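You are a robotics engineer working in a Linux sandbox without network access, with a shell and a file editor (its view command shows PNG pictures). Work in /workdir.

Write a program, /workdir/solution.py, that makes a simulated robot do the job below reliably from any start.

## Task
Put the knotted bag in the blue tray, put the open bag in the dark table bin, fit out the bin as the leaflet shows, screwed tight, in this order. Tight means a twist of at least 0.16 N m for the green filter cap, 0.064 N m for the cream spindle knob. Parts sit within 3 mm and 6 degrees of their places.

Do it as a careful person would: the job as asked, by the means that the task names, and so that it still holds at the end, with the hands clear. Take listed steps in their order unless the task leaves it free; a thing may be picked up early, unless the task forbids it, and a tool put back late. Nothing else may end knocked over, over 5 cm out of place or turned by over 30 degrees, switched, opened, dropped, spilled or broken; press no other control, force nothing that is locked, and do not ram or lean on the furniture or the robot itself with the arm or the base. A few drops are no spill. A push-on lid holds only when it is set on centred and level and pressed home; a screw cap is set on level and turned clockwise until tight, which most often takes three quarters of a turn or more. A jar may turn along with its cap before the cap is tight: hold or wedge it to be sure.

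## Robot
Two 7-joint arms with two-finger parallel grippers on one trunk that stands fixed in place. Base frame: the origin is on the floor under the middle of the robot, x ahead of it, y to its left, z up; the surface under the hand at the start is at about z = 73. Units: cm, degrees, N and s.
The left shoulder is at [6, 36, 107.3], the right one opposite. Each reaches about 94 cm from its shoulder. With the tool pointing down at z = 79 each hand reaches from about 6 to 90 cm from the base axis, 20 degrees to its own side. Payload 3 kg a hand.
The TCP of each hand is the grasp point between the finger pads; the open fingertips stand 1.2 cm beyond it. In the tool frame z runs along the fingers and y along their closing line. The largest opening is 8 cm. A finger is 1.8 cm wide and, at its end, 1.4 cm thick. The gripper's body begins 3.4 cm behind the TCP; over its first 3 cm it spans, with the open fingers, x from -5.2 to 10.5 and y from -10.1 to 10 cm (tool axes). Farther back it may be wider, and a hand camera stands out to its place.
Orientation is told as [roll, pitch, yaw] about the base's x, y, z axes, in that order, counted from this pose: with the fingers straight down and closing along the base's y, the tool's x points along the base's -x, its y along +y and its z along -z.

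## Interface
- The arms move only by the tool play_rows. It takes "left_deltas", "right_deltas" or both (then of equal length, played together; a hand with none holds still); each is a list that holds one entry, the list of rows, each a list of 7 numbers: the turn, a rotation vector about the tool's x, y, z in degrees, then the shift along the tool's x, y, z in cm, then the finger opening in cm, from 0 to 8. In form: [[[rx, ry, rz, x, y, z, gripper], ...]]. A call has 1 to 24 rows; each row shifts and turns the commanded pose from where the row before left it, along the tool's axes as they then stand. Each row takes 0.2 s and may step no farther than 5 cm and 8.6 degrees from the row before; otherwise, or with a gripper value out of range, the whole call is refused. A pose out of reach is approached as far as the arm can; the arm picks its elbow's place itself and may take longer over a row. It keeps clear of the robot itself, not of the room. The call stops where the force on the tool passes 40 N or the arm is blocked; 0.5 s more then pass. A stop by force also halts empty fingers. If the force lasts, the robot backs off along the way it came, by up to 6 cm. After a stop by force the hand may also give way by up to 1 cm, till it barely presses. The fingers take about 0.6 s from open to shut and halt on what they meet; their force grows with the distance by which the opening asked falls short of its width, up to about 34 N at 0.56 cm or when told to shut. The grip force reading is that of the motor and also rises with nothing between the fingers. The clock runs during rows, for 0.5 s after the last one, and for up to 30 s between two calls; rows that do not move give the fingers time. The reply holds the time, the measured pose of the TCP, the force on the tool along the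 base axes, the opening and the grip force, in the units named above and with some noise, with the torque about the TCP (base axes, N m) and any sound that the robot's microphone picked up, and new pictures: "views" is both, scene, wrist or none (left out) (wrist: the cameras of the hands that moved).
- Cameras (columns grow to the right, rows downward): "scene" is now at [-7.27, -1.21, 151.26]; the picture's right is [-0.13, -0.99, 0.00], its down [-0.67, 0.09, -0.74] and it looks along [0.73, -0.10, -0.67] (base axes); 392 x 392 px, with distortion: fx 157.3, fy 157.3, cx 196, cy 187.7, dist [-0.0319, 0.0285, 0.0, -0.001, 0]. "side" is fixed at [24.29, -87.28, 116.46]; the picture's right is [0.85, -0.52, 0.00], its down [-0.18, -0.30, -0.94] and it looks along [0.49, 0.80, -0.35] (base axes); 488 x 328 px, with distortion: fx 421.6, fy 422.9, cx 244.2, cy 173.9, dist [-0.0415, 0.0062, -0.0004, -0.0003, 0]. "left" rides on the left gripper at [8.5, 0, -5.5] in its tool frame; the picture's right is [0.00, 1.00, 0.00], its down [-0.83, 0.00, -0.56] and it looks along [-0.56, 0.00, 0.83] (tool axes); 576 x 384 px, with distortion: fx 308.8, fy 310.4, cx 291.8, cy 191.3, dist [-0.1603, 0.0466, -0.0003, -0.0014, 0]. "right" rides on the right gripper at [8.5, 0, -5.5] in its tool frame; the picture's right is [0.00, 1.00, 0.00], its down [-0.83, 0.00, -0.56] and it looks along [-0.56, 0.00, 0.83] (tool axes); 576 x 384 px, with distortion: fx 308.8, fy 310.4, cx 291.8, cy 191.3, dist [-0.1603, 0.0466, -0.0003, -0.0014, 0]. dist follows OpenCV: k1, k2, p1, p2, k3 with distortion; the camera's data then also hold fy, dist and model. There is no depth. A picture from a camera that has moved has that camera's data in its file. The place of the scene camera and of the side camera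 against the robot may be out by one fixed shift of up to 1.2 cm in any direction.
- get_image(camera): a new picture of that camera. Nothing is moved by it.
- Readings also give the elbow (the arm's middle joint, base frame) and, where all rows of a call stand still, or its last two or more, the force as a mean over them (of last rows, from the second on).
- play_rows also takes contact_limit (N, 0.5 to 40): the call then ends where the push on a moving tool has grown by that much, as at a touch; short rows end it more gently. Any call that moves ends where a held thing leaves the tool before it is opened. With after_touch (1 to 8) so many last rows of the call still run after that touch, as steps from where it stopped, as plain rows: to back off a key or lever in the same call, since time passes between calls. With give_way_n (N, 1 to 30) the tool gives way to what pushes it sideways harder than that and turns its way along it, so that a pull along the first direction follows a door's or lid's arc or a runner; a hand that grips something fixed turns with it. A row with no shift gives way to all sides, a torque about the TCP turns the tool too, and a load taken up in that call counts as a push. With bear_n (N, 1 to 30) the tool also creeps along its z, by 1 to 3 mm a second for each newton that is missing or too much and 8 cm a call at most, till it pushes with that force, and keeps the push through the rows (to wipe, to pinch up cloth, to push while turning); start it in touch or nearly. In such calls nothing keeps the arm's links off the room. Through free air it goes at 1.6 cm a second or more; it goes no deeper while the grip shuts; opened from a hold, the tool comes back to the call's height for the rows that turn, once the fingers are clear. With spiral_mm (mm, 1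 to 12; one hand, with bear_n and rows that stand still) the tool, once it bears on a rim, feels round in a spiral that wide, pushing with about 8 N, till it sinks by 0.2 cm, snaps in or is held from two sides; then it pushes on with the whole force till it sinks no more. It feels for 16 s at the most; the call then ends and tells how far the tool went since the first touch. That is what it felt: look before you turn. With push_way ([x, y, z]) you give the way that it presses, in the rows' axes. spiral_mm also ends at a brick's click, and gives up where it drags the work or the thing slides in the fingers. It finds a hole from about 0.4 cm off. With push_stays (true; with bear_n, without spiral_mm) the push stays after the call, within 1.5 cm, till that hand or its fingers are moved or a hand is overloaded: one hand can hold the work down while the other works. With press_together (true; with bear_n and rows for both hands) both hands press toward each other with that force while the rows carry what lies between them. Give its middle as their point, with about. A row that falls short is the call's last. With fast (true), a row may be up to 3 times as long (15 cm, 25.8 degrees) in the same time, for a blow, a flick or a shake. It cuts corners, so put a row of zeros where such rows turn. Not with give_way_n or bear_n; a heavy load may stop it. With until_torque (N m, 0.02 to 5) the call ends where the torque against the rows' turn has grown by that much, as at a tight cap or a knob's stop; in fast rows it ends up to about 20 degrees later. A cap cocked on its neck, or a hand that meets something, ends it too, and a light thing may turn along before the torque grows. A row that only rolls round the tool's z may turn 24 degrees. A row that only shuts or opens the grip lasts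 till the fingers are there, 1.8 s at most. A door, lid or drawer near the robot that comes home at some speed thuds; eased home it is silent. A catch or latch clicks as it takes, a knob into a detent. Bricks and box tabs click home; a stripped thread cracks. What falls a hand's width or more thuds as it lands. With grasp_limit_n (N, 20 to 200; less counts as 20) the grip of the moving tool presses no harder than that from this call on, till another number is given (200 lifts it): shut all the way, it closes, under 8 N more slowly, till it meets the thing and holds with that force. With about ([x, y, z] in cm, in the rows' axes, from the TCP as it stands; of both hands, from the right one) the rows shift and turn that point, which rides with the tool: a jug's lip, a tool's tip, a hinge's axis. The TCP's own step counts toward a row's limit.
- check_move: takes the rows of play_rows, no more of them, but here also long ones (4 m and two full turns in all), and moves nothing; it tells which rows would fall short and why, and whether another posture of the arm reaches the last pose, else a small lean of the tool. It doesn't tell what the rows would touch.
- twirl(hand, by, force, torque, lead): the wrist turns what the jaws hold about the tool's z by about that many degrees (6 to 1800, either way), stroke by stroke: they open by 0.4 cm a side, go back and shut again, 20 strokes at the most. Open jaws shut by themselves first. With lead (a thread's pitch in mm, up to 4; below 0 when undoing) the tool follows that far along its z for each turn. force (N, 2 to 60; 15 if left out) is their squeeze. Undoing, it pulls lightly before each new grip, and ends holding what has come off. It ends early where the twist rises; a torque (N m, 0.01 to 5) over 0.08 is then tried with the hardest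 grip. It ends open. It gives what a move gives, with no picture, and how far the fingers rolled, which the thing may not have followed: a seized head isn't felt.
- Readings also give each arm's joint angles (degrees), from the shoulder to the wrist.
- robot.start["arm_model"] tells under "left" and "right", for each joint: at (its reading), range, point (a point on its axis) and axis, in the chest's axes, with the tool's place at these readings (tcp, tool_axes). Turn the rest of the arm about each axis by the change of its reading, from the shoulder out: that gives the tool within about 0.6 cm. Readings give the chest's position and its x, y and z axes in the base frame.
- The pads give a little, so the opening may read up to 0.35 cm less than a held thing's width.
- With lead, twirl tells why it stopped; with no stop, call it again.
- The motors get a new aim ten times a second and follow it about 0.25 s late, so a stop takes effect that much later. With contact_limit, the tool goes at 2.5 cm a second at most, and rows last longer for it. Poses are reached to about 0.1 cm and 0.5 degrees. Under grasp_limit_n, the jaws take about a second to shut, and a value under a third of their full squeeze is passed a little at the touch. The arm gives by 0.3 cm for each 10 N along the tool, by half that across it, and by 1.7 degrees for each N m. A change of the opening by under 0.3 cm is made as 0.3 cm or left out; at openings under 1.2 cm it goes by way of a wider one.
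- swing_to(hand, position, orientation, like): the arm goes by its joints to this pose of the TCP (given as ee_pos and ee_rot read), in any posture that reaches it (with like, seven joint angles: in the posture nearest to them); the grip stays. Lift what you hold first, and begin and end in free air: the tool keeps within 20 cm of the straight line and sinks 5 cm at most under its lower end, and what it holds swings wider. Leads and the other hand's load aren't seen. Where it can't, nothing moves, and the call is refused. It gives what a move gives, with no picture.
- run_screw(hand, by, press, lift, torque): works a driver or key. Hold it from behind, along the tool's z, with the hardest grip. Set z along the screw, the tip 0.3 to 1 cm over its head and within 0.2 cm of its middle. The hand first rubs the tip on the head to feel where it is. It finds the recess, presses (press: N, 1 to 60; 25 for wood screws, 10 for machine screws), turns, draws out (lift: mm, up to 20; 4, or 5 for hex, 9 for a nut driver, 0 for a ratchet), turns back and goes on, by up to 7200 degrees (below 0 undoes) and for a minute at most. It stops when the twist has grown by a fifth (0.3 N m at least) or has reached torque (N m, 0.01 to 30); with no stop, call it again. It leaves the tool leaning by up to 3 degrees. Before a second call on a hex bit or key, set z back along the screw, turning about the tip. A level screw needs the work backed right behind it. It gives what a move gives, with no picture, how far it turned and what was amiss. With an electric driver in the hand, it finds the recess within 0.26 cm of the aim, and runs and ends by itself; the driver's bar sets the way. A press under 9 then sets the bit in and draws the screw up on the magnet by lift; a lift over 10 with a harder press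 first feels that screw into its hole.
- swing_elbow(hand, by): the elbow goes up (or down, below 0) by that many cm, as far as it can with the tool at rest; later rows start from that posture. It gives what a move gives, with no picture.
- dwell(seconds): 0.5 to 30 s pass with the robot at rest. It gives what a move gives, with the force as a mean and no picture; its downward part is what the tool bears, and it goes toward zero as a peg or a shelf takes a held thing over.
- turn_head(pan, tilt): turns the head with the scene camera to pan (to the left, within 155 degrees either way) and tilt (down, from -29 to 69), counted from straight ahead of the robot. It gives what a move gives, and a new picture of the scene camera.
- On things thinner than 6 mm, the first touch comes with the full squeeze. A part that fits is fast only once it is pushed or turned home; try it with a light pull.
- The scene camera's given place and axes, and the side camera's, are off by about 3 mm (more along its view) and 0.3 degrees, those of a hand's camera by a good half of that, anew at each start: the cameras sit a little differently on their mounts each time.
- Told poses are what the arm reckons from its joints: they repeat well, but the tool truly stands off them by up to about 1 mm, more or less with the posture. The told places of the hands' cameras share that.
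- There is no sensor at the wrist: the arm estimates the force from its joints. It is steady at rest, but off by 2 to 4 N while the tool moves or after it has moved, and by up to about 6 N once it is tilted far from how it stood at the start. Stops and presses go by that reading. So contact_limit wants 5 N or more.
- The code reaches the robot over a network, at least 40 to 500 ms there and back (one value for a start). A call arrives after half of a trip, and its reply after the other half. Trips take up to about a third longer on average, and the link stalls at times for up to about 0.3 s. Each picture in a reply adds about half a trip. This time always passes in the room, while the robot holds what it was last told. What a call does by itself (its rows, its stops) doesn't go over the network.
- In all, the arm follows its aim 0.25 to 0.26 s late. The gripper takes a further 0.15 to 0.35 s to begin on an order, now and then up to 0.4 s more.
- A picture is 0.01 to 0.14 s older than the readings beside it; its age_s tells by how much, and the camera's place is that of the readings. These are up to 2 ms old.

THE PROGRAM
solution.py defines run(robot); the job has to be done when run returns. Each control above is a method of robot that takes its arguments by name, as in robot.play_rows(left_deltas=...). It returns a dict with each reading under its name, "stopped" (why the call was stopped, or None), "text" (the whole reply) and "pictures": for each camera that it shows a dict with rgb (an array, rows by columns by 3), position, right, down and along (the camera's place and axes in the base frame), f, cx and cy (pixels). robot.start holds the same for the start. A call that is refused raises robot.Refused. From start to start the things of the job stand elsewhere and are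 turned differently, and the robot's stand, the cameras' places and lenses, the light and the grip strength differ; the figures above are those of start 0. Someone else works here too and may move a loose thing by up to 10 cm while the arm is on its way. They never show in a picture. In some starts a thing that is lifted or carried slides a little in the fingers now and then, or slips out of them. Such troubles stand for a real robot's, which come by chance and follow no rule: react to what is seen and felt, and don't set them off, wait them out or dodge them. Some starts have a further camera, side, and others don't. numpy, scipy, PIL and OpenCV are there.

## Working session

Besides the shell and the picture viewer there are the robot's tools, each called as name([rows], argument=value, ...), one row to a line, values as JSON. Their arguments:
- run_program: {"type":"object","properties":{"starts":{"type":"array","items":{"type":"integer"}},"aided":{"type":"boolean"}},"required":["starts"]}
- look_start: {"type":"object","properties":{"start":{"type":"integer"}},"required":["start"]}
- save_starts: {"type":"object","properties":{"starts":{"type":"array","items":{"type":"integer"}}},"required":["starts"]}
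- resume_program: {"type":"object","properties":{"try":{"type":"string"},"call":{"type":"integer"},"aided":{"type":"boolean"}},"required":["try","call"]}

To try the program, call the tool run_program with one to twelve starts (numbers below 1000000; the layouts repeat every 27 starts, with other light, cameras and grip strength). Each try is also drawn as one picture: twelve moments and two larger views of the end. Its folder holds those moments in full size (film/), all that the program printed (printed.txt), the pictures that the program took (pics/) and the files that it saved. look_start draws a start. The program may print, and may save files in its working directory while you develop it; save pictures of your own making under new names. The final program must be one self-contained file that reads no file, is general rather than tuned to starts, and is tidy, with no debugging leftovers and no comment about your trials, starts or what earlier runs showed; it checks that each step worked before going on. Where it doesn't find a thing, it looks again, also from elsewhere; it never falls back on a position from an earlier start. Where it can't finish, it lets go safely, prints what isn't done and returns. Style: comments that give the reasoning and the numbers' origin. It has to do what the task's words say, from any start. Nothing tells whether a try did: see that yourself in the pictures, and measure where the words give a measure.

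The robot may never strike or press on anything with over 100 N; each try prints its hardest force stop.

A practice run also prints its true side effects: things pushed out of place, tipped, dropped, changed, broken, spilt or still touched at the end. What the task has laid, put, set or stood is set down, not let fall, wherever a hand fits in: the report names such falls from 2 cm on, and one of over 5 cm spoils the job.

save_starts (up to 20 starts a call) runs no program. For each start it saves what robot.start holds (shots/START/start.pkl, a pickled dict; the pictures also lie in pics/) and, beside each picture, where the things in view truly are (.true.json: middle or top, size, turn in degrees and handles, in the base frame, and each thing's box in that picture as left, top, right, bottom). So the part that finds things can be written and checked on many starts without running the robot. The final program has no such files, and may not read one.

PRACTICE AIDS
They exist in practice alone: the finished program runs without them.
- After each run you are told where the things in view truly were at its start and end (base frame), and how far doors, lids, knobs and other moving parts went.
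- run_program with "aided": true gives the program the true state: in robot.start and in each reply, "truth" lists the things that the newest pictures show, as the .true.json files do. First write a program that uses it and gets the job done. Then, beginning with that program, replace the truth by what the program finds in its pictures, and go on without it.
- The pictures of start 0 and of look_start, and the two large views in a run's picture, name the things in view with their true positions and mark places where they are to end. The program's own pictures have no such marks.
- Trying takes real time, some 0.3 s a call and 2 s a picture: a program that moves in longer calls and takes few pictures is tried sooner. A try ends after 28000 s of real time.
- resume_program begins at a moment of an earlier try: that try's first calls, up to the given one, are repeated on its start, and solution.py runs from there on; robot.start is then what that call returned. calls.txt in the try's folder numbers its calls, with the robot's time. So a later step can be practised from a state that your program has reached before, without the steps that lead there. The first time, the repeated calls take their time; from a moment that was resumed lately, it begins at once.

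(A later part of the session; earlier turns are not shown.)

View /workdir/v/a.png

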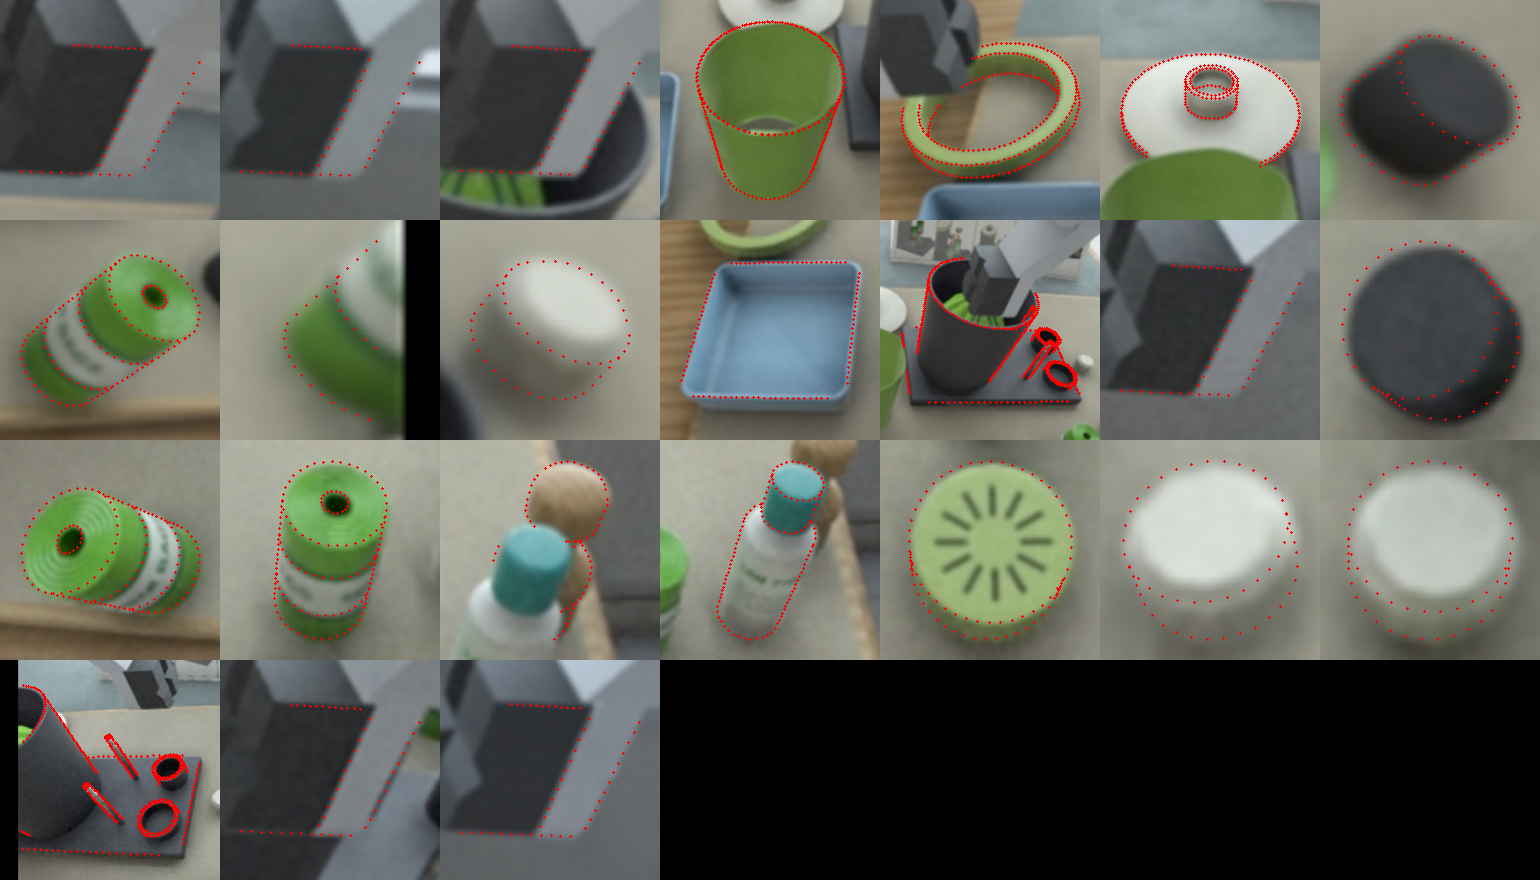

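```bash
cd /workdir && ls && ls src dev runs && cat src/00_head.py src/10_motion.py
```

```text
dev
pics
runs
shots
solution.py
src
start0
v
dev:
base.py
cam.py
e1.py
e2.py
e3.py
e4.py
e5.py
fit.py
lay.py
lg.sh
lib.py
mont.py
tab.py
tab.txt
truthmap.py

runs:
003_start0
004_start0
005_start0
006_start0
007_start0

src:
00_head.py
10_motion.py
20_things.py
30_vision.py
"""Change the bag of a table bin and fit the bin out as its leaflet shows.

Order of work: knotted bag into the tray, open bag into the bin, then the leaflet's steps: rim
ring, lid, charcoal filter, filter cap (screwed), two bag rolls, two spindle knobs (screwed),
brush and scent bottle.

Every thing has a small model (outline and colours). It is found by colour in pictures of the
hand cameras and pinned down by fitting the model's edges. The same models are the obstacles
from which each grip, each carrying height and each screwing stroke is chosen.

Units are cm, degrees, N and N m; places are in the robot's base frame unless said otherwise.
"""

import functools
import itertools

import cv2
import numpy as np
from scipy.ndimage import maximum_filter
from scipy.spatial.transform import Rotation

# ------------------------------------------------------------------ the arms

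TOOL_DOWN = np.diag([-1.0, 1.0, -1.0])      # the tool's axes at roll = pitch = yaw = 0
UP = np.array([0.0, 0.0, 1.0])
WRIST_BACK, WRIST_ASIDE = 20.7, 8.8         # wrist centre from the TCP (arm_model)
REACH = 70.6                                # shoulder to wrist centre; the straight arm gives 71.9
ROWS_PER_CALL = 24


class Trouble(Exception):
    """A step went wrong; it may be tried anew after a fresh look."""


class Slipped(Trouble):
    """The held part has left the fingers."""


def unit(v):
    return v / (np.linalg.norm(v, axis=-1, keepdims=True) + 1e-12)


def turn(axis, degrees):
    return Rotation.from_rotvec(np.asarray(axis) * degrees, degrees=True).as_matrix()


def tool_axes(yaw, pitch=0.0, roll=0.0):
    """Below zero, pitch leans the hand back to its camera's side, about the closing line."""
    return Rotation.from_euler("xyz", [roll, pitch, yaw], degrees=True).as_matrix() @ TOOL_DOWN


def swing(a, b):
    """The shortest rotation that takes direction a to direction b."""
    normal = np.cross(a, b)
    return turn(unit(normal), np.degrees(np.arctan2(np.linalg.norm(normal), np.dot(a, b))))


def angle_between(a, b):
    return np.degrees(Rotation.from_matrix(a.T @ b).magnitude())


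class Arm:
    """One arm: its readings, and moves to poses in the base frame."""

    def __init__(self, robot, side):
        self.robot, self.side = robot, side
        self.outward = 1.0 if side == "left" else -1.0
        start = robot.start
        self.shoulder = np.add(start["chest position"], start["arm_model"][side]["point"][0])
        self.opening = min(8.0, start[side + "_gripper_width"])
        self.held = None            # the part in the fingers,
        self.held_pos = None        # its foot and
        self.held_axis = None       # its axis, in the tool's frame
        self.mount_error = np.zeros(3)  # of its camera, in the tool's frame
        self._read(start)

    def _read(self, reply):
        roll, pitch, yaw = reply[self.side + "_ee_rot"]
        self.axes = tool_axes(yaw, pitch, roll)
        self.pos = np.array(reply[self.side + "_ee_pos"], float)
        self.force = np.array(reply[self.side + "_ft_force"], float)
        self.torque = np.array(reply[self.side + "_wrist_torque"], float)
        self.width = reply[self.side + "_gripper_width"]
        self.stopped = reply["stopped"]

    def angles(self, axes):
        """Yaw, pitch and roll, the yaw counted within the turn that the last joint allows."""
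        roll, pitch, yaw = Rotation.from_matrix(axes @ TOOL_DOWN).as_euler("xyz", degrees=True)
        middle = -60.0 * self.outward
        return np.array([(yaw - middle + 180.0) % 360.0 - 180.0 + middle, pitch, roll])

    def posture(self, pos, axes):
        """Wrist centre, the way from it up the forearm, and the last joint's angle, elbow up."""
        along = axes[:, 2]
        top = pos - WRIST_BACK * along
        forearm = unit(self.shoulder - top)
        for _ in range(2):
            aside = unit(forearm - along * (forearm @ along))
            wrist = top + WRIST_ASIDE * aside
            span = np.linalg.norm(self.shoulder - wrist)
            line = (self.shoulder - wrist) / span
            # Triangle of upper arm (32.7) and forearm (39.3), whose roll axis is 12 degrees steeper.
            rise = np.arccos(np.clip((span ** 2 + 39.3 ** 2 - 32.7 ** 2) / (2 * span * 39.3), -1, 1)) + 0.21
            forearm = np.cos(rise) * line + np.sin(rise) * unit(UP - line * line[2])
        local = aside @ axes
        joint = np.degrees(np.arctan2(self.outward * local[1], local[0]))
        return wrist, forearm, (joint + 225.0) % 360.0 - 225.0

    def spare_reach(self, pos, axes):
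        """How far the arm is from being stretched (cm); below 0 where it can't take the pose."""
        wrist, _, joint = self.posture(pos, axes)
        if not -190.0 < joint < 100.0:      # the last joint's range, less 19 degrees at each end
            return -1.0
        return REACH - np.linalg.norm(self.shoulder - wrist)

    def path(self, start, goal, step):
        """Poses on the straight line from start to goal, one for each row."""
        a, b = self.angles(start[1]), self.angles(goal[1])
        count = int(max(1, np.ceil(np.linalg.norm(goal[0] - start[0]) / step), np.ceil(np.abs(b - a).sum() / 7.5)))
        return [(start[0] + (goal[0] - start[0]) * k / count, tool_axes(*(a + (b - a) * k / count)))
                for k in range(1, count + 1)]

    def play(self, poses, **options):
        """Step through poses, counted from the measured one. True if no call was stopped."""
        pos, axes, rows = self.pos, self.axes, []
        for new_pos, new_axes in poses:
            spin = Rotation.from_matrix(axes.T @ new_axes).as_rotvec(degrees=True)
            rows.append([float(v) for v in (*spin, *((new_pos - pos) @ axes), self.opening)])
            pos, axes = new_pos, new_axes
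        for first in range(0, len(rows), ROWS_PER_CALL):
            chunk = {self.side + "_deltas": [rows[first:first + ROWS_PER_CALL]]}
            self._read(self.robot.play_rows(**chunk, **options))
            if self.held is not None and self.width < self.held.kind.widths[0]:
                raise Slipped(f"the {self.held.name} left the fingers")
            if self.stopped:
                return False
        return True

    def move(self, *goals, step=3.0):
        """Go through free air by way of the goals."""
        poses = [(self.pos, self.axes)]
        for goal in goals:
            poses += self.path(poses[-1], goal, step)
        if not self.play(poses[1:]):
            raise Trouble(f"the {self.side} hand was stopped on its way ({self.stopped})")
        if np.linalg.norm(self.pos - poses[-1][0]) > 0.5:
            self.settle(*poses[-1], within=0.3)

    def settle(self, pos, axes, within=0.04):
        """Joint friction leaves about 1 mm; asking again for what is missing works that off."""
        for _ in range(5):
            if np.linalg.norm((pos - self.pos) * [1, 1, 0.4]) < within and angle_between(self.axes, axes) < 0.5:
                break
            self.play(self.path((self.pos, self.axes), (pos, axes), 2.0))
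        if np.linalg.norm(pos - self.pos) > 0.5:
            raise Trouble(f"the {self.side} hand does not get to its place")

    def feel(self, shift, limit=6.0, step=0.25):
        """Shift slowly until something is touched. True if it was."""
        poses = self.path((self.pos, self.axes), (self.pos + shift, self.axes), step)
        return not self.play(poses, contact_limit=limit)

    def shift(self, shift, step=1.0):
        return self.play(self.path((self.pos, self.axes), (self.pos + shift, self.axes), step))

    def jaws(self, opening, squeeze=200):
        self.opening = float(opening)
        self.play([(self.pos, self.axes)], grasp_limit_n=squeeze)

    def held_pose(self):
        return self.pos + self.axes @ self.held_pos, self.axes @ self.held_axis

    def pose_for(self, foot, yaw):
        """The tool's pose that has the held part upright with its foot at that point."""
        axes = tool_axes(yaw)
        axes = swing(axes @ self.held_axis, UP) @ axes
        return foot - axes @ self.held_pos, axes


@functools.lru_cache(maxsize=None)
def hand_points(opening):
    """Points on the hand's lower surface in the tool's frame: (fingers, the rest).

    The sizes are those of the robot's description and of pictures of one hand taken by the other.
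    """
    fingers = [(x, side * (opening / 2 + y), z) for side in (-1, 1) for x in (-0.95, 0.0, 0.95)
               for y, z in ((0.0, 1.2), (1.4, 1.2), (1.4, -0.6), (2.0, -1.4), (2.6, -2.2))]
    body = [(x * half_x, y, z) for z, half_x, half_y in ((-3.4, 2.0, 9.8), (-4.8, 2.3, 10.3), (-7.0, 2.7, 10.4),
                                                         (-10.3, 3.2, 10.4))
            for x in (-1, 0, 1) for y in np.linspace(-half_y, half_y, 15)]
    back_box = [(x, y, z) for x in (-3.3, -5.3) for y in (-1.6, 0.0, 1.6) for z in (-4.6, -5.8, -7.0, -8.3)]
    camera = [(x, y, z) for x, z in ((4.0, -8.6), (5.7, -7.8), (7.3, -6.4), (8.4, -5.6), (9.5, -4.9), (10.9, -7.0))
              for y in (-1.4, 0.0, 1.4)]
    flange = [(4.6 * np.cos(a), 4.6 * np.sin(a), z) for z in (-10.5, -14.0, -18.0)
              for a in np.linspace(0, 2 * np.pi, 12, endpoint=False)]
    handle = [(-d, side * d, -11.0) for d in (5.0, 7.2) for side in (-1, 1)]
    return np.array(fingers), np.array(body + back_box + camera + flange + handle)
```

```bash
cd /workdir && cat src/20_things.py src/30_vision.py
```

```text
# ---------------------------------------------------------------- the things

TABLE_Z = 73.0
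BOARD_Z = TABLE_Z + 0.9     # the work board is 9 mm thick

# Ranges of log brightness, log(green / red) and log(green / blue), each less that of the beige
# board in the same picture, which takes out exposure and colour cast. Measured on the parts.
COLOURS = {
    "green": ((-1.0, 0.3), (0.25, 1.2), (0.45, 2.5)),
    "lime": ((-0.8, 0.4), (0.08, 0.35), (0.25, 1.2)),
    "cream": ((0.1, 0.9), (-0.05, 0.08), (-0.2, 0.05)),
    "pale": ((-0.5, 0.7), (-0.05, 0.2), (-0.25, 0.15)),
    "dark": ((-2.5, -0.35), (-0.1, 0.15), (-0.4, -0.05)),
    "blue": ((-0.7, 0.5), (0.15, 0.7), (-0.6, -0.22)),
    "teal": ((-0.8, 0.4), (0.3, 1.3), (-0.25, 0.1)),
    "wood": ((-0.7, 0.4), (-0.4, -0.1), (0.05, 0.5)),
    "straw": ((-1.3, 0.0), (-0.25, 0.05), (0.0, 0.5)),
}


class Kind:
    """The shape of a thing, and how it is held.

    outline: (radius, height, colour of the next stretch) from the middle of the foot outward,
        up and over the top; the thing is this line turned about its axis.
    extras:  more such outlines, each with its place on the thing.
    slab:    half length, half width, height and colour of a rectangular base.
    grip:    height above the foot at which the lowest corner of the fingertips is to be.
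    grip_radius: for things taken by their wall, the wall's distance from the axis.
    widths:  the least and the most that the jaws read when they hold it.
    """

    def __init__(self, name, outline, extras=(), slab=None, grip=0.0, grip_radius=0.0, widths=(0.0, 0.0)):
        self.name, self.slab = name, slab
        self.grip, self.grip_radius, self.widths = grip, grip_radius, widths
        self.pieces = [((0.0, 0.0), outline)] + list(extras)
        self.radius = max(point[0] for point in outline)
        self.height = max(point[1] for point in outline)
        self.colour = [point[2] for point in outline if point[2] != "pale"][-1]
        self.paint, self.surround = self._colour_samples()

    def stretches(self):
        """Each straight stretch of the outlines: place, its two ends, its outward normal, its colour."""
        for place, outline in self.pieces:
            yield [(np.array([*place, 0.0]), np.array(a[:2], float), np.array(b[:2], float),
                    unit(np.array([b[1] - a[1], a[0] - b[0]], float)), a[2]) for a, b in zip(outline, outline[1:])]

    def _colour_samples(self):
        """Points on the surface with their normal, area and colour; and points just off each corner
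        of the outline with the normals of the two faces that meet there."""
        paint, surround = [], []
        round_about = np.linspace(0, 2 * np.pi, 8, endpoint=False)
        for piece in itertools.islice(self.stretches(), 1):
            for place, a, b, normal, colour in piece:
                length = np.linalg.norm(b - a)
                for share in ((0.25, 0.75) if length > 1.4 else (0.5,)):
                    middle = a + share * (b - a)
                    for point, facing in zip(lathe(middle, round_about + share), lathe(normal, round_about + share)):
                        paint.append((place + point, facing, middle[0] * min(length, max(1.4, length / 2)), colour))
            for (place, _, b, before, _), (_, _, _, after, _) in zip(piece, piece[1:]):
                if before[0] * after[1] - before[1] * after[0] > 0.3 and before[0] + after[0] > 0 and not self.slab:
                    off = b + (0.5 + 0.1 * self.radius) * unit(before + after)
                    surround += zip(place + lathe(off, round_about), lathe(before, round_about),
                                    lathe(after, round_about))
        if self.slab:
            half_x, half_y, top, colour, middle = self.slab
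            for x, y in itertools.product(np.linspace(-0.9, 0.9, 5), repeat=2):
                point = np.array([middle[0] + x * half_x, middle[1] + y * half_y, top])
                paint.append((point, UP, half_x * half_y / 6, colour))
                if max(abs(x), abs(y)) > 0.8:
                    surround.append((point + 2.4 * np.array([x, y, 0]), UP, -UP))
        return [np.array(column) for column in zip(*paint)], [np.array(column) for column in zip(*surround)]

    def hides(self, points, eye):
        """Which points have one of the thing's own walls between them and eye (in its own frame)."""
        hidden = np.zeros(len(points), bool)
        steps = np.r_[0.15:3:0.15, 3:16:0.5]
        path = points[:, None] + steps[:, None] * unit(eye - points)[:, None]
        for piece in self.stretches():
            local = path - piece[0][0]
            flat = np.stack([np.hypot(local[..., 0], local[..., 1]), local[..., 2]], axis=-1)
            for _, a, b, normal, _ in piece:
                out, share = (flat - a) @ normal + 0.03, (flat - a) @ (b - a) / ((b - a) @ (b - a))
                share = (share[:, 1:] + share[:, :-1]) / 2
                hidden |= ((out[:, :-1] < 0) & (out[:, 1:] >= 0) & (share > 0) & (share < 1)).any(axis=1)
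        return hidden

    def edges(self, eye):
        """Points and directions of the edges that show from eye, all in the thing's own frame."""
        points, directions = [], []
        for piece in self.stretches():
            seen_from = eye - piece[0][0]
            bearing, away = np.arctan2(seen_from[1], seen_from[0]), np.hypot(*seen_from[:2])
            for (place, _, b, before, colour), (_, _, _, after, next_colour) in zip(piece, piece[1:]):
                angles = bearing + np.linspace(0, 2 * np.pi, int(12 + 14 * b[0]), endpoint=False)
                rim = lathe(b, angles)
                sight = unit(seen_from - rim)
                one, other = ((lathe(normal, angles) * sight).sum(1) for normal in (before, after))
                shows = one * other < 0
                if colour != next_colour or before @ after < 0.5:
                    shows |= (one > 0) & (other > 0)
                points.append(place + rim[shows])
                directions.append(lathe((1.0, 0.0), angles + np.pi / 2)[shows])
            for place, a, b, normal, _ in piece:
                # A wall shows as two lines, where the line of sight grazes it.
                cosine = (normal @ a - normal[1] * seen_from[2]) / (normal[0] * away + 1e-9)
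                count = int(np.linalg.norm(b - a) / 0.3)
                if abs(cosine) < 1 and normal[0] > 0 and count:
                    for angle in bearing + np.array([[-1.0], [1.0]]) * np.arccos(cosine):
                        low, high = lathe(a, angle), lathe(b, angle)
                        points.append(place + low + (np.arange(count)[:, None] + 0.5) / count * (high - low))
                        directions.append(np.repeat(unit(high - low), count, axis=0))
        if self.slab:
            half_x, half_y, top, _, middle = self.slab
            corners = np.array([(middle[0] + x * half_x, middle[1] + y * half_y, top)
                                for x, y in ((-1, -1), (1, -1), (1, 1), (-1, 1), (-1, -1))])
            for a, b in zip(corners, corners[1:]):
                points.append(a + np.linspace(0.1, 0.9, 25)[:, None] * (b - a))
                directions.append(np.tile(unit(b - a), (25, 1)))
        return np.vstack(points), np.vstack(directions)


def lathe(point, angles):
    """A (radius, height) pair turned about the z axis by each of the angles."""
    return np.stack([point[0] * np.cos(angles), point[0] * np.sin(angles), np.full(len(angles), point[1])], axis=1)


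def socket(inner, top):
    return [(inner + 0.31, 1.5, "dark"), (inner + 0.31, top, "dark"), (inner, top, "dark"), (inner, 1.5, "dark")]


# All sizes were measured in close pictures of the parts. The bin's frame has its origin under
# the middle of the drum; its y axis points from the sockets to the drum.
SPINDLES = ((-3.3, -10.2), (3.3, -10.2))
BRUSH_SOCKET, BOTTLE_SOCKET = (-3.3, -15.5), (3.3, -15.5)
SPINDLE = [(0.37, 1.8, "pale"), (0.37, 8.0, "pale"), (0.3, 8.1, "pale"), (0.3, 9.4, "pale"), (0, 9.4, "pale")]

BIN = Kind("bin", [(5.8, 1.5, "dark"), (6.55, 14.6, "dark"), (6.3, 14.6, "dark")],
           extras=[(BRUSH_SOCKET, socket(2.04, 3.0)), (BOTTLE_SOCKET, socket(1.64, 3.82)),
                   (SPINDLES[0], SPINDLE), (SPINDLES[1], SPINDLE)],
           slab=(7.2, 13.0, 1.35, "dark", (0.0, -5.5)))
TRAY = Kind("tray", [(5.0, 0.4, "blue"), (0, 0.4, "blue")], slab=(6.45, 6.45, 3.45, "blue", (0.0, 0.0)))
KNOTTED_BAG = Kind("knotted bag", [(0, 0, "green"), (3.4, 0, "green"), (4.6, 3.0, "green"), (4.6, 7.5, "green"),
                                   (3.3, 10.0, "green"), (0.9, 12.4, "green"), (1.9, 16.5, "green"),
                                   (0, 16.5, "green")], grip=13.0, widths=(1.0, 3.2))
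OPEN_BAG = Kind("open bag", [(0, 0, "green"), (4.0, 0, "green"), (5.0, 10.9, "green"), (4.95, 10.9, "green"),
                             (4.0, 0.5, "green")], grip=8.8, grip_radius=4.9, widths=(0.06, 0.7))
RING = Kind("rim ring", [(5.55, 0, "lime"), (6.15, 0, "lime"), (6.15, 0.8, "lime"), (6.95, 0.8, "lime"),
                         (6.95, 2.15, "lime"), (5.57, 2.2, "lime"), (5.55, 0, "lime"), (6.15, 0, "lime")],
            grip=0.7, grip_radius=6.25, widths=(1.1, 1.8))
LID = Kind("lid", [(5.4, 0.7, "pale"), (6.7, 0.7, "pale"), (6.68, 1.1, "cream"), (1.9, 1.7, "pale"),
                   (1.9, 3.6, "cream"), (1.55, 3.6, "pale"), (1.55, 2.6, "pale")], grip=2.1, widths=(3.5, 4.1))
FILTER = Kind("filter", [(0, 0, "dark"), (1.47, 0, "dark"), (1.47, 2.17, "dark"), (0, 2.2, "dark")],
              grip=1.1, widths=(2.6, 3.2))
CAP = Kind("filter cap", [(0, 0, "lime"), (2.45, 0, "lime"), (2.45, 2.68, "lime"), (0, 2.7, "lime")],
           grip=0.8, widths=(4.5, 5.2))
ROLL = Kind("bag roll", [(0.45, 0, "green"), (1.73, 0, "green"), (1.74, 1.75, "pale"), (1.74, 4.25, "green"),
                         (1.72, 6.18, "green"), (0.45, 6.2, "green"), (0.45, 5.9, "green")],
            grip=4.4, widths=(3.1, 3.7))
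KNOB = Kind("spindle knob", [(0.7, 0.35, "pale"), (1.36, 0.4, "pale"), (1.36, 1.6, "cream"), (1.12, 1.88, "cream"),
                             (0, 1.9, "cream")], grip=0.45, widths=(2.4, 3.0))
BRUSH = Kind("brush", [(0, 0, "straw"), (1.85, 0, "straw"), (1.8, 2.0, "wood"), (1.95, 2.4, "wood"),
                       (1.9, 3.2, "wood"), (1.5, 3.7, "wood"), (0.87, 4.0, "wood"), (0.87, 5.2, "wood"),
                       (1.4, 5.8, "wood"), (1.42, 6.9, "wood"), (1.15, 7.4, "wood"), (0.6, 7.67, "wood"),
                       (0, 7.7, "wood")], grip=5.4, widths=(2.4, 3.1))
BOTTLE = Kind("scent bottle", [(0, 0, "pale"), (1.55, 0.05, "pale"), (1.56, 6.6, "pale"), (0.8, 7.5, "pale"),
                               (1.03, 7.7, "teal"), (1.03, 9.72, "teal"), (0, 9.8, "teal")],
              grip=7.8, widths=(1.7, 2.3))


class Thing:
    """A thing of the job: where the middle of its foot is, and how it is turned."""

    def __init__(self, kind):
        self.kind, self.name = kind, kind.name
        self.pos, self.axes = None, np.eye(3)
        self.done = False

    @property
    def tilt(self):
        return np.degrees(np.arccos(np.clip(self.axes[2, 2], -1, 1)))

    def at(self, x, y, z):
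        return self.pos + self.axes @ np.array([x, y, z])

    def columns(self):
        """The room it takes, as upright columns: x, y, half length, half width, turn, corner radius, top."""
        columns, lean = [], np.sin(np.radians(self.tilt))
        for place, outline in self.kind.pieces:
            for radius, height, _ in outline:
                covered = any(r >= radius - 0.05 and z > height for r, z, _ in outline)
                if radius > 0 and not (covered and self.tilt < 10):
                    x, y, z = self.at(*place, height)
                    columns.append((x, y, 0.0, 0.0, 0.0, radius, z + radius * lean))
        if self.kind.slab:
            half_x, half_y, top, _, middle = self.kind.slab
            x, y, z = self.at(*middle, top + 0.1)
            columns.append((x, y, half_x, half_y, np.arctan2(self.axes[1, 0], self.axes[0, 0]), 0.0, z))
        return columns


def gaps(points, things):
    """Each point's distance from the nearest of the things; below 0 inside one."""
    columns = [column for thing in things if thing.pos is not None for column in thing.columns()]
    if not columns:
        return np.full(points.shape[:-1], np.inf)
    x, y, half_x, half_y, angle, radius, top = np.array(columns, np.float32).T
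    points = points.astype(np.float32)
    dx, dy = points[..., 0, None] - x, points[..., 1, None] - y
    along = np.abs(dx * np.cos(angle) + dy * np.sin(angle)) - half_x
    across = np.abs(dy * np.cos(angle) - dx * np.sin(angle)) - half_y
    aside = np.hypot(np.maximum(along, 0), np.maximum(across, 0)) + np.minimum(np.maximum(along, across), 0) - radius
    above = points[..., 2, None] - top
    outside = np.hypot(np.maximum(aside, 0), np.maximum(above, 0))
    return (outside + np.minimum(np.maximum(aside, above), 0)).min(axis=-1)


# -------------------------------------------------------------------- seeing

class View:
    """One picture of a hand camera, with the hand's pose at that moment."""

    def __init__(self, picture, arm):
        left, _, right = np.linalg.svd(np.array([picture["right"], picture["down"], picture["along"]], float))
        self.axes = (left @ right).T
        self.eye = np.asarray(picture["position"], float) + arm.axes @ arm.mount_error
        self.focal = np.array([picture["f"], picture.get("fy", picture["f"])])
        self.centre = np.array([picture["cx"], picture["cy"]])
        self.dist = np.asarray(picture.get("dist", np.zeros(5)), float)
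        self.tool_pos, self.tool_axes, self.width = arm.pos, arm.axes, arm.width
        self.image = cv2.GaussianBlur(np.asarray(picture["rgb"], np.float32), (0, 0), 0.7)
        self.size = np.array(self.image.shape[1::-1])
        self.tones = None
        self._likeness = {}

    def project(self, points):
        local = (points - self.eye) @ self.axes
        depth = np.maximum(local[..., 2], 1e-2)
        x, y = local[..., 0] / depth, local[..., 1] / depth
        r2 = np.minimum(x * x + y * y, 3.0)     # beyond the picture's corners the lens model means nothing
        k1, k2, p1, p2, k3 = self.dist
        radial = 1 + r2 * (k1 + r2 * (k2 + r2 * k3))
        bent = np.stack([x * radial + 2 * p1 * x * y + p2 * (r2 + 2 * x * x),
                         y * radial + p1 * (r2 + 2 * y * y) + 2 * p2 * x * y], axis=-1)
        return bent * self.focal + self.centre

    def in_frame(self, pixels):
        return ((pixels > 3) & (pixels < self.size - 4)).all(axis=-1)

    def behind_fingers(self, points):
        local, eye = (points - self.tool_pos) @ self.tool_axes, (self.eye - self.tool_pos) @ self.tool_axes
        hidden = np.zeros(points.shape[:-1], bool)
        for x in (-0.9, -0.3, 0.3, 0.9):        # cuts through the 1.8 cm wide fingers
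            share = (eye[0] - x) / np.maximum(eye[0] - local[..., 0], 1e-3)
            out = np.abs(eye[1] + share * (local[..., 1] - eye[1])) - self.width / 2
            z = eye[2] + share * (local[..., 2] - eye[2])
            hidden |= (share < 1.02) & (z < 1.1) & (out > -0.15) & (out < 1.6 + np.clip(-0.4 - z, 0, 1.3))
        return hidden

    def shows(self, points, blockers):
        """Which of the points are in the picture and hidden neither by a finger nor by a blocker."""
        visible = self.in_frame(self.project(points)) & ~self.behind_fingers(points)
        sight = self.eye - points[visible]
        length = np.linalg.norm(sight, axis=1, keepdims=True)
        steps = np.minimum(np.r_[0.5:4:0.5, 4:24:1.0], length - 1.0) / length
        visible[visible] = (gaps(points[visible, None] + steps[..., None] * sight[:, None], blockers) > 0.1).all(axis=1)
        return visible

    def sample(self, image, pixels):
        pixels = pixels.astype(np.float32)
        return cv2.remap(image, pixels[..., 0], pixels[..., 1], cv2.INTER_LINEAR, borderMode=cv2.BORDER_REPLICATE)

    def balance(self, board_points, blockers):
        """Express the colours against the board's, which is what most of those points show."""
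        logs = np.log(cv2.GaussianBlur(self.image, (0, 0), 0.8) + 6.0)
        tones = np.dstack([logs.mean(axis=2), logs[..., 1] - logs[..., 0], logs[..., 1] - logs[..., 2]])
        seen = board_points[self.shows(board_points, blockers)]
        board = self.sample(tones, self.project(seen)[None])[0] if len(seen) > 8 else tones.reshape(-1, 3)[::50]
        self.tones = tones - np.median(board, axis=0)
        self._likeness = {}

    def likeness(self, colour):
        """For each pixel, 1 where it has that colour, falling to 0 outside the colour's ranges."""
        if colour not in self._likeness:
            low, high = np.array(COLOURS[colour], np.float32).T
            excess = np.maximum(np.maximum(low - self.tones, self.tones - high), 0) / np.float32([0.08, 0.03, 0.05])
            self._likeness[colour] = np.exp(-0.5 * (excess ** 2).sum(axis=2))
        return self._likeness[colour]

    def colour_match(self, kind, feet, axes):
        """For each of many places of a thing: how well its colours show there, less how much of
        them shows just around it; and the share of it that is in view."""
        points, normals, areas, colours = kind.paint
        points = feet[:, None] + points @ axes.T
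        weights = areas * np.maximum((unit(self.eye - points) * (normals @ axes.T)).sum(axis=2), 0)
        pixels = self.project(points)
        seen = weights * (self.in_frame(pixels) & ~self.behind_fingers(points))
        match = np.zeros_like(seen)
        for colour in set(colours):
            match[:, colours == colour] = self.sample(self.likeness(colour), pixels[:, colours == colour])
        # Pale and straw faces are much like the board, so they say little.
        telling = seen * np.where(np.isin(colours, ("pale", "straw")), 0.15, 1.0)
        score = (match * telling).sum(axis=1) / (telling.sum(axis=1) + 1e-6)

        points, before, after = kind.surround
        points = feet[:, None] + points @ axes.T
        sight = self.eye - points
        around = (sight * (before @ axes.T)).sum(axis=2) * (sight * (after @ axes.T)).sum(axis=2) < 0
        spill = self.sample(self.likeness(kind.colour), self.project(points))
        score -= 0.6 * (spill * around).sum(axis=1) / (around.sum(axis=1) + 1e-6)
        return score, seen.sum(axis=1) / (weights.sum(axis=1) + 1e-6)

    def edge_profiles(self, points, directions, reach):
        """Pixels and normals of model edges, and the picture's contrast across each, in half pixels."""
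        pixels = self.project(points)
        along = unit(self.project(points + 0.01 * directions) - pixels)
        normals = along[:, ::-1] * [-1, 1]
        across = pixels[:, None] + np.arange(-reach - 0.5, reach + 0.6, 0.5)[:, None] * normals[:, None]
        colours = sum(self.sample(self.image, across + k * along[:, None]) for k in (-1.2, 0, 1.2)) / 3
        return pixels, normals, np.linalg.norm(colours[:, 2:] - colours[:, :-2], axis=2)


SHIFT_X, SHIFT_Y, SHIFT_Z, TURN_X, TURN_Y, TURN_Z = np.diag([1.0, 1.0, 1.0] + [np.pi / 180] * 3)


def fit_edges(views, edges_of, pos, axes, freedom, sweep=2):
    """Move a model (pos, axes) until its edges lie on those of the pictures.

    edges_of(view, pos, axes) gives the edges that show. Each row of freedom is a way in which the
    model may be off, as shift and turn, by about the most to be expected. The first sweep of
    them are tried all through on a grid, then all are refined by least squares.
    Returns the pose and the share of the model's edges that were found.
    """
    freedom = np.array(freedom)
    total, found = np.zeros(len(freedom)), 0.0
    for reach, span in ((None, 1.0), (None, 0.25), (3, 0), (2, 0), (2, 0)):
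        slopes, profiles = [], []
        for view in views:
            points, directions = edges_of(view, pos, axes)
            if len(points) < 4:
                continue
            pixels, normals, profile = view.edge_profiles(points, directions, reach or 40)
            nudged = points + 0.01 * (freedom[:, None, :3] + np.cross(freedom[:, None, 3:], points - pos))
            slopes.append(100 * ((view.project(nudged) - pixels) * normals).sum(axis=2).T)
            profiles.append(profile)
        if sum(map(len, slopes)) < 15:
            return pos, axes, 0.0
        slopes, profiles = np.vstack(slopes), np.vstack(profiles)
        rows, middle = np.arange(len(slopes)), profiles.shape[1] // 2
        if reach is None:
            counts = np.clip(span * np.abs(slopes[:, :sweep]).mean(axis=0), 2, 20 if sweep < 3 else 9).astype(int)
            grid = np.array(list(itertools.product(*(np.linspace(-span, span, 2 * n + 1) for n in counts))))
            strength = profiles / (profiles + 8.0)      # so that a few glaring edges don't outvote the rest
            index = np.clip(np.rint(2 * grid @ slopes[:, :sweep].T).astype(int) + middle, 0, 2 * middle)
            step = np.zeros(len(freedom))
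            step[:sweep] = grid[(strength[rows, index].mean(axis=1) - 0.01 * (grid ** 2).sum(axis=1)).argmax()]
        else:
            peak = np.clip(profiles.argmax(axis=1), 1, 2 * middle - 1)
            before, top, after = (profiles[rows, peak + k] for k in (-1, 0, 1))
            clear = (top >= before) & (top >= after) & (top > 2.5)
            offset = (peak - middle + clear * 0.5 * (after - before) / np.maximum(2 * top - before - after, 1e-6)) / 2
            step = np.zeros(len(freedom))
            for _ in range(6):
                miss = offset - slopes @ step
                weights = clear * top / (top + 4.0) / (1 + (miss / (0.4 * reach)) ** 2) ** 2
                step = np.linalg.solve(slopes.T @ (slopes * weights[:, None]) + 4 * np.eye(len(step)),
                                       slopes.T @ (weights * offset) - 4 * total * (np.arange(len(step)) >= sweep))
            found = np.mean(clear & (np.abs(miss) < 1.0))
        total += step
        move = step @ freedom
        pos, axes = pos + move[:3], Rotation.from_rotvec(move[3:]).as_matrix() @ axes
    return pos, axes, found


def edges_of_kind(kind, blockers):
    """An edges_of for fit_edges: the edges of that kind of thing which neither it nor a blocker hides."""
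    def edges_of(view, pos, axes):
        eye = (view.eye - pos) @ axes
        points, directions = kind.edges(eye)
        keep = ~kind.hides(points, eye)
        points, directions = pos + points[keep] @ axes.T, directions[keep] @ axes.T
        keep = view.shows(points, blockers)
        return points[keep], directions[keep]
    return edges_of


def edges_of_fingertips(view, pos, axes):
    """The edges of the fingertips' faces toward the camera: black pad, white finger behind it."""
    points, directions = [], []
    lines = (((0.93, -0.45), (0.93, 0.8)), ((1.42, -0.45), (1.42, 0.8)), ((0.15, 0.91), (1.3, 0.91)),
             ((0.15, -0.55), (0.8, -0.55)))
    for side, (a, b) in itertools.product((-1, 1), lines):
        a, b = (np.array([0.9, side * (view.width / 2 + y), z]) for y, z in (a, b))
        points.append(np.linspace(a, b, 12))
        directions.append(np.tile(unit(b - a), (12, 1)))
    return pos + np.vstack(points) @ axes.T, np.vstack(directions) @ axes.T
```

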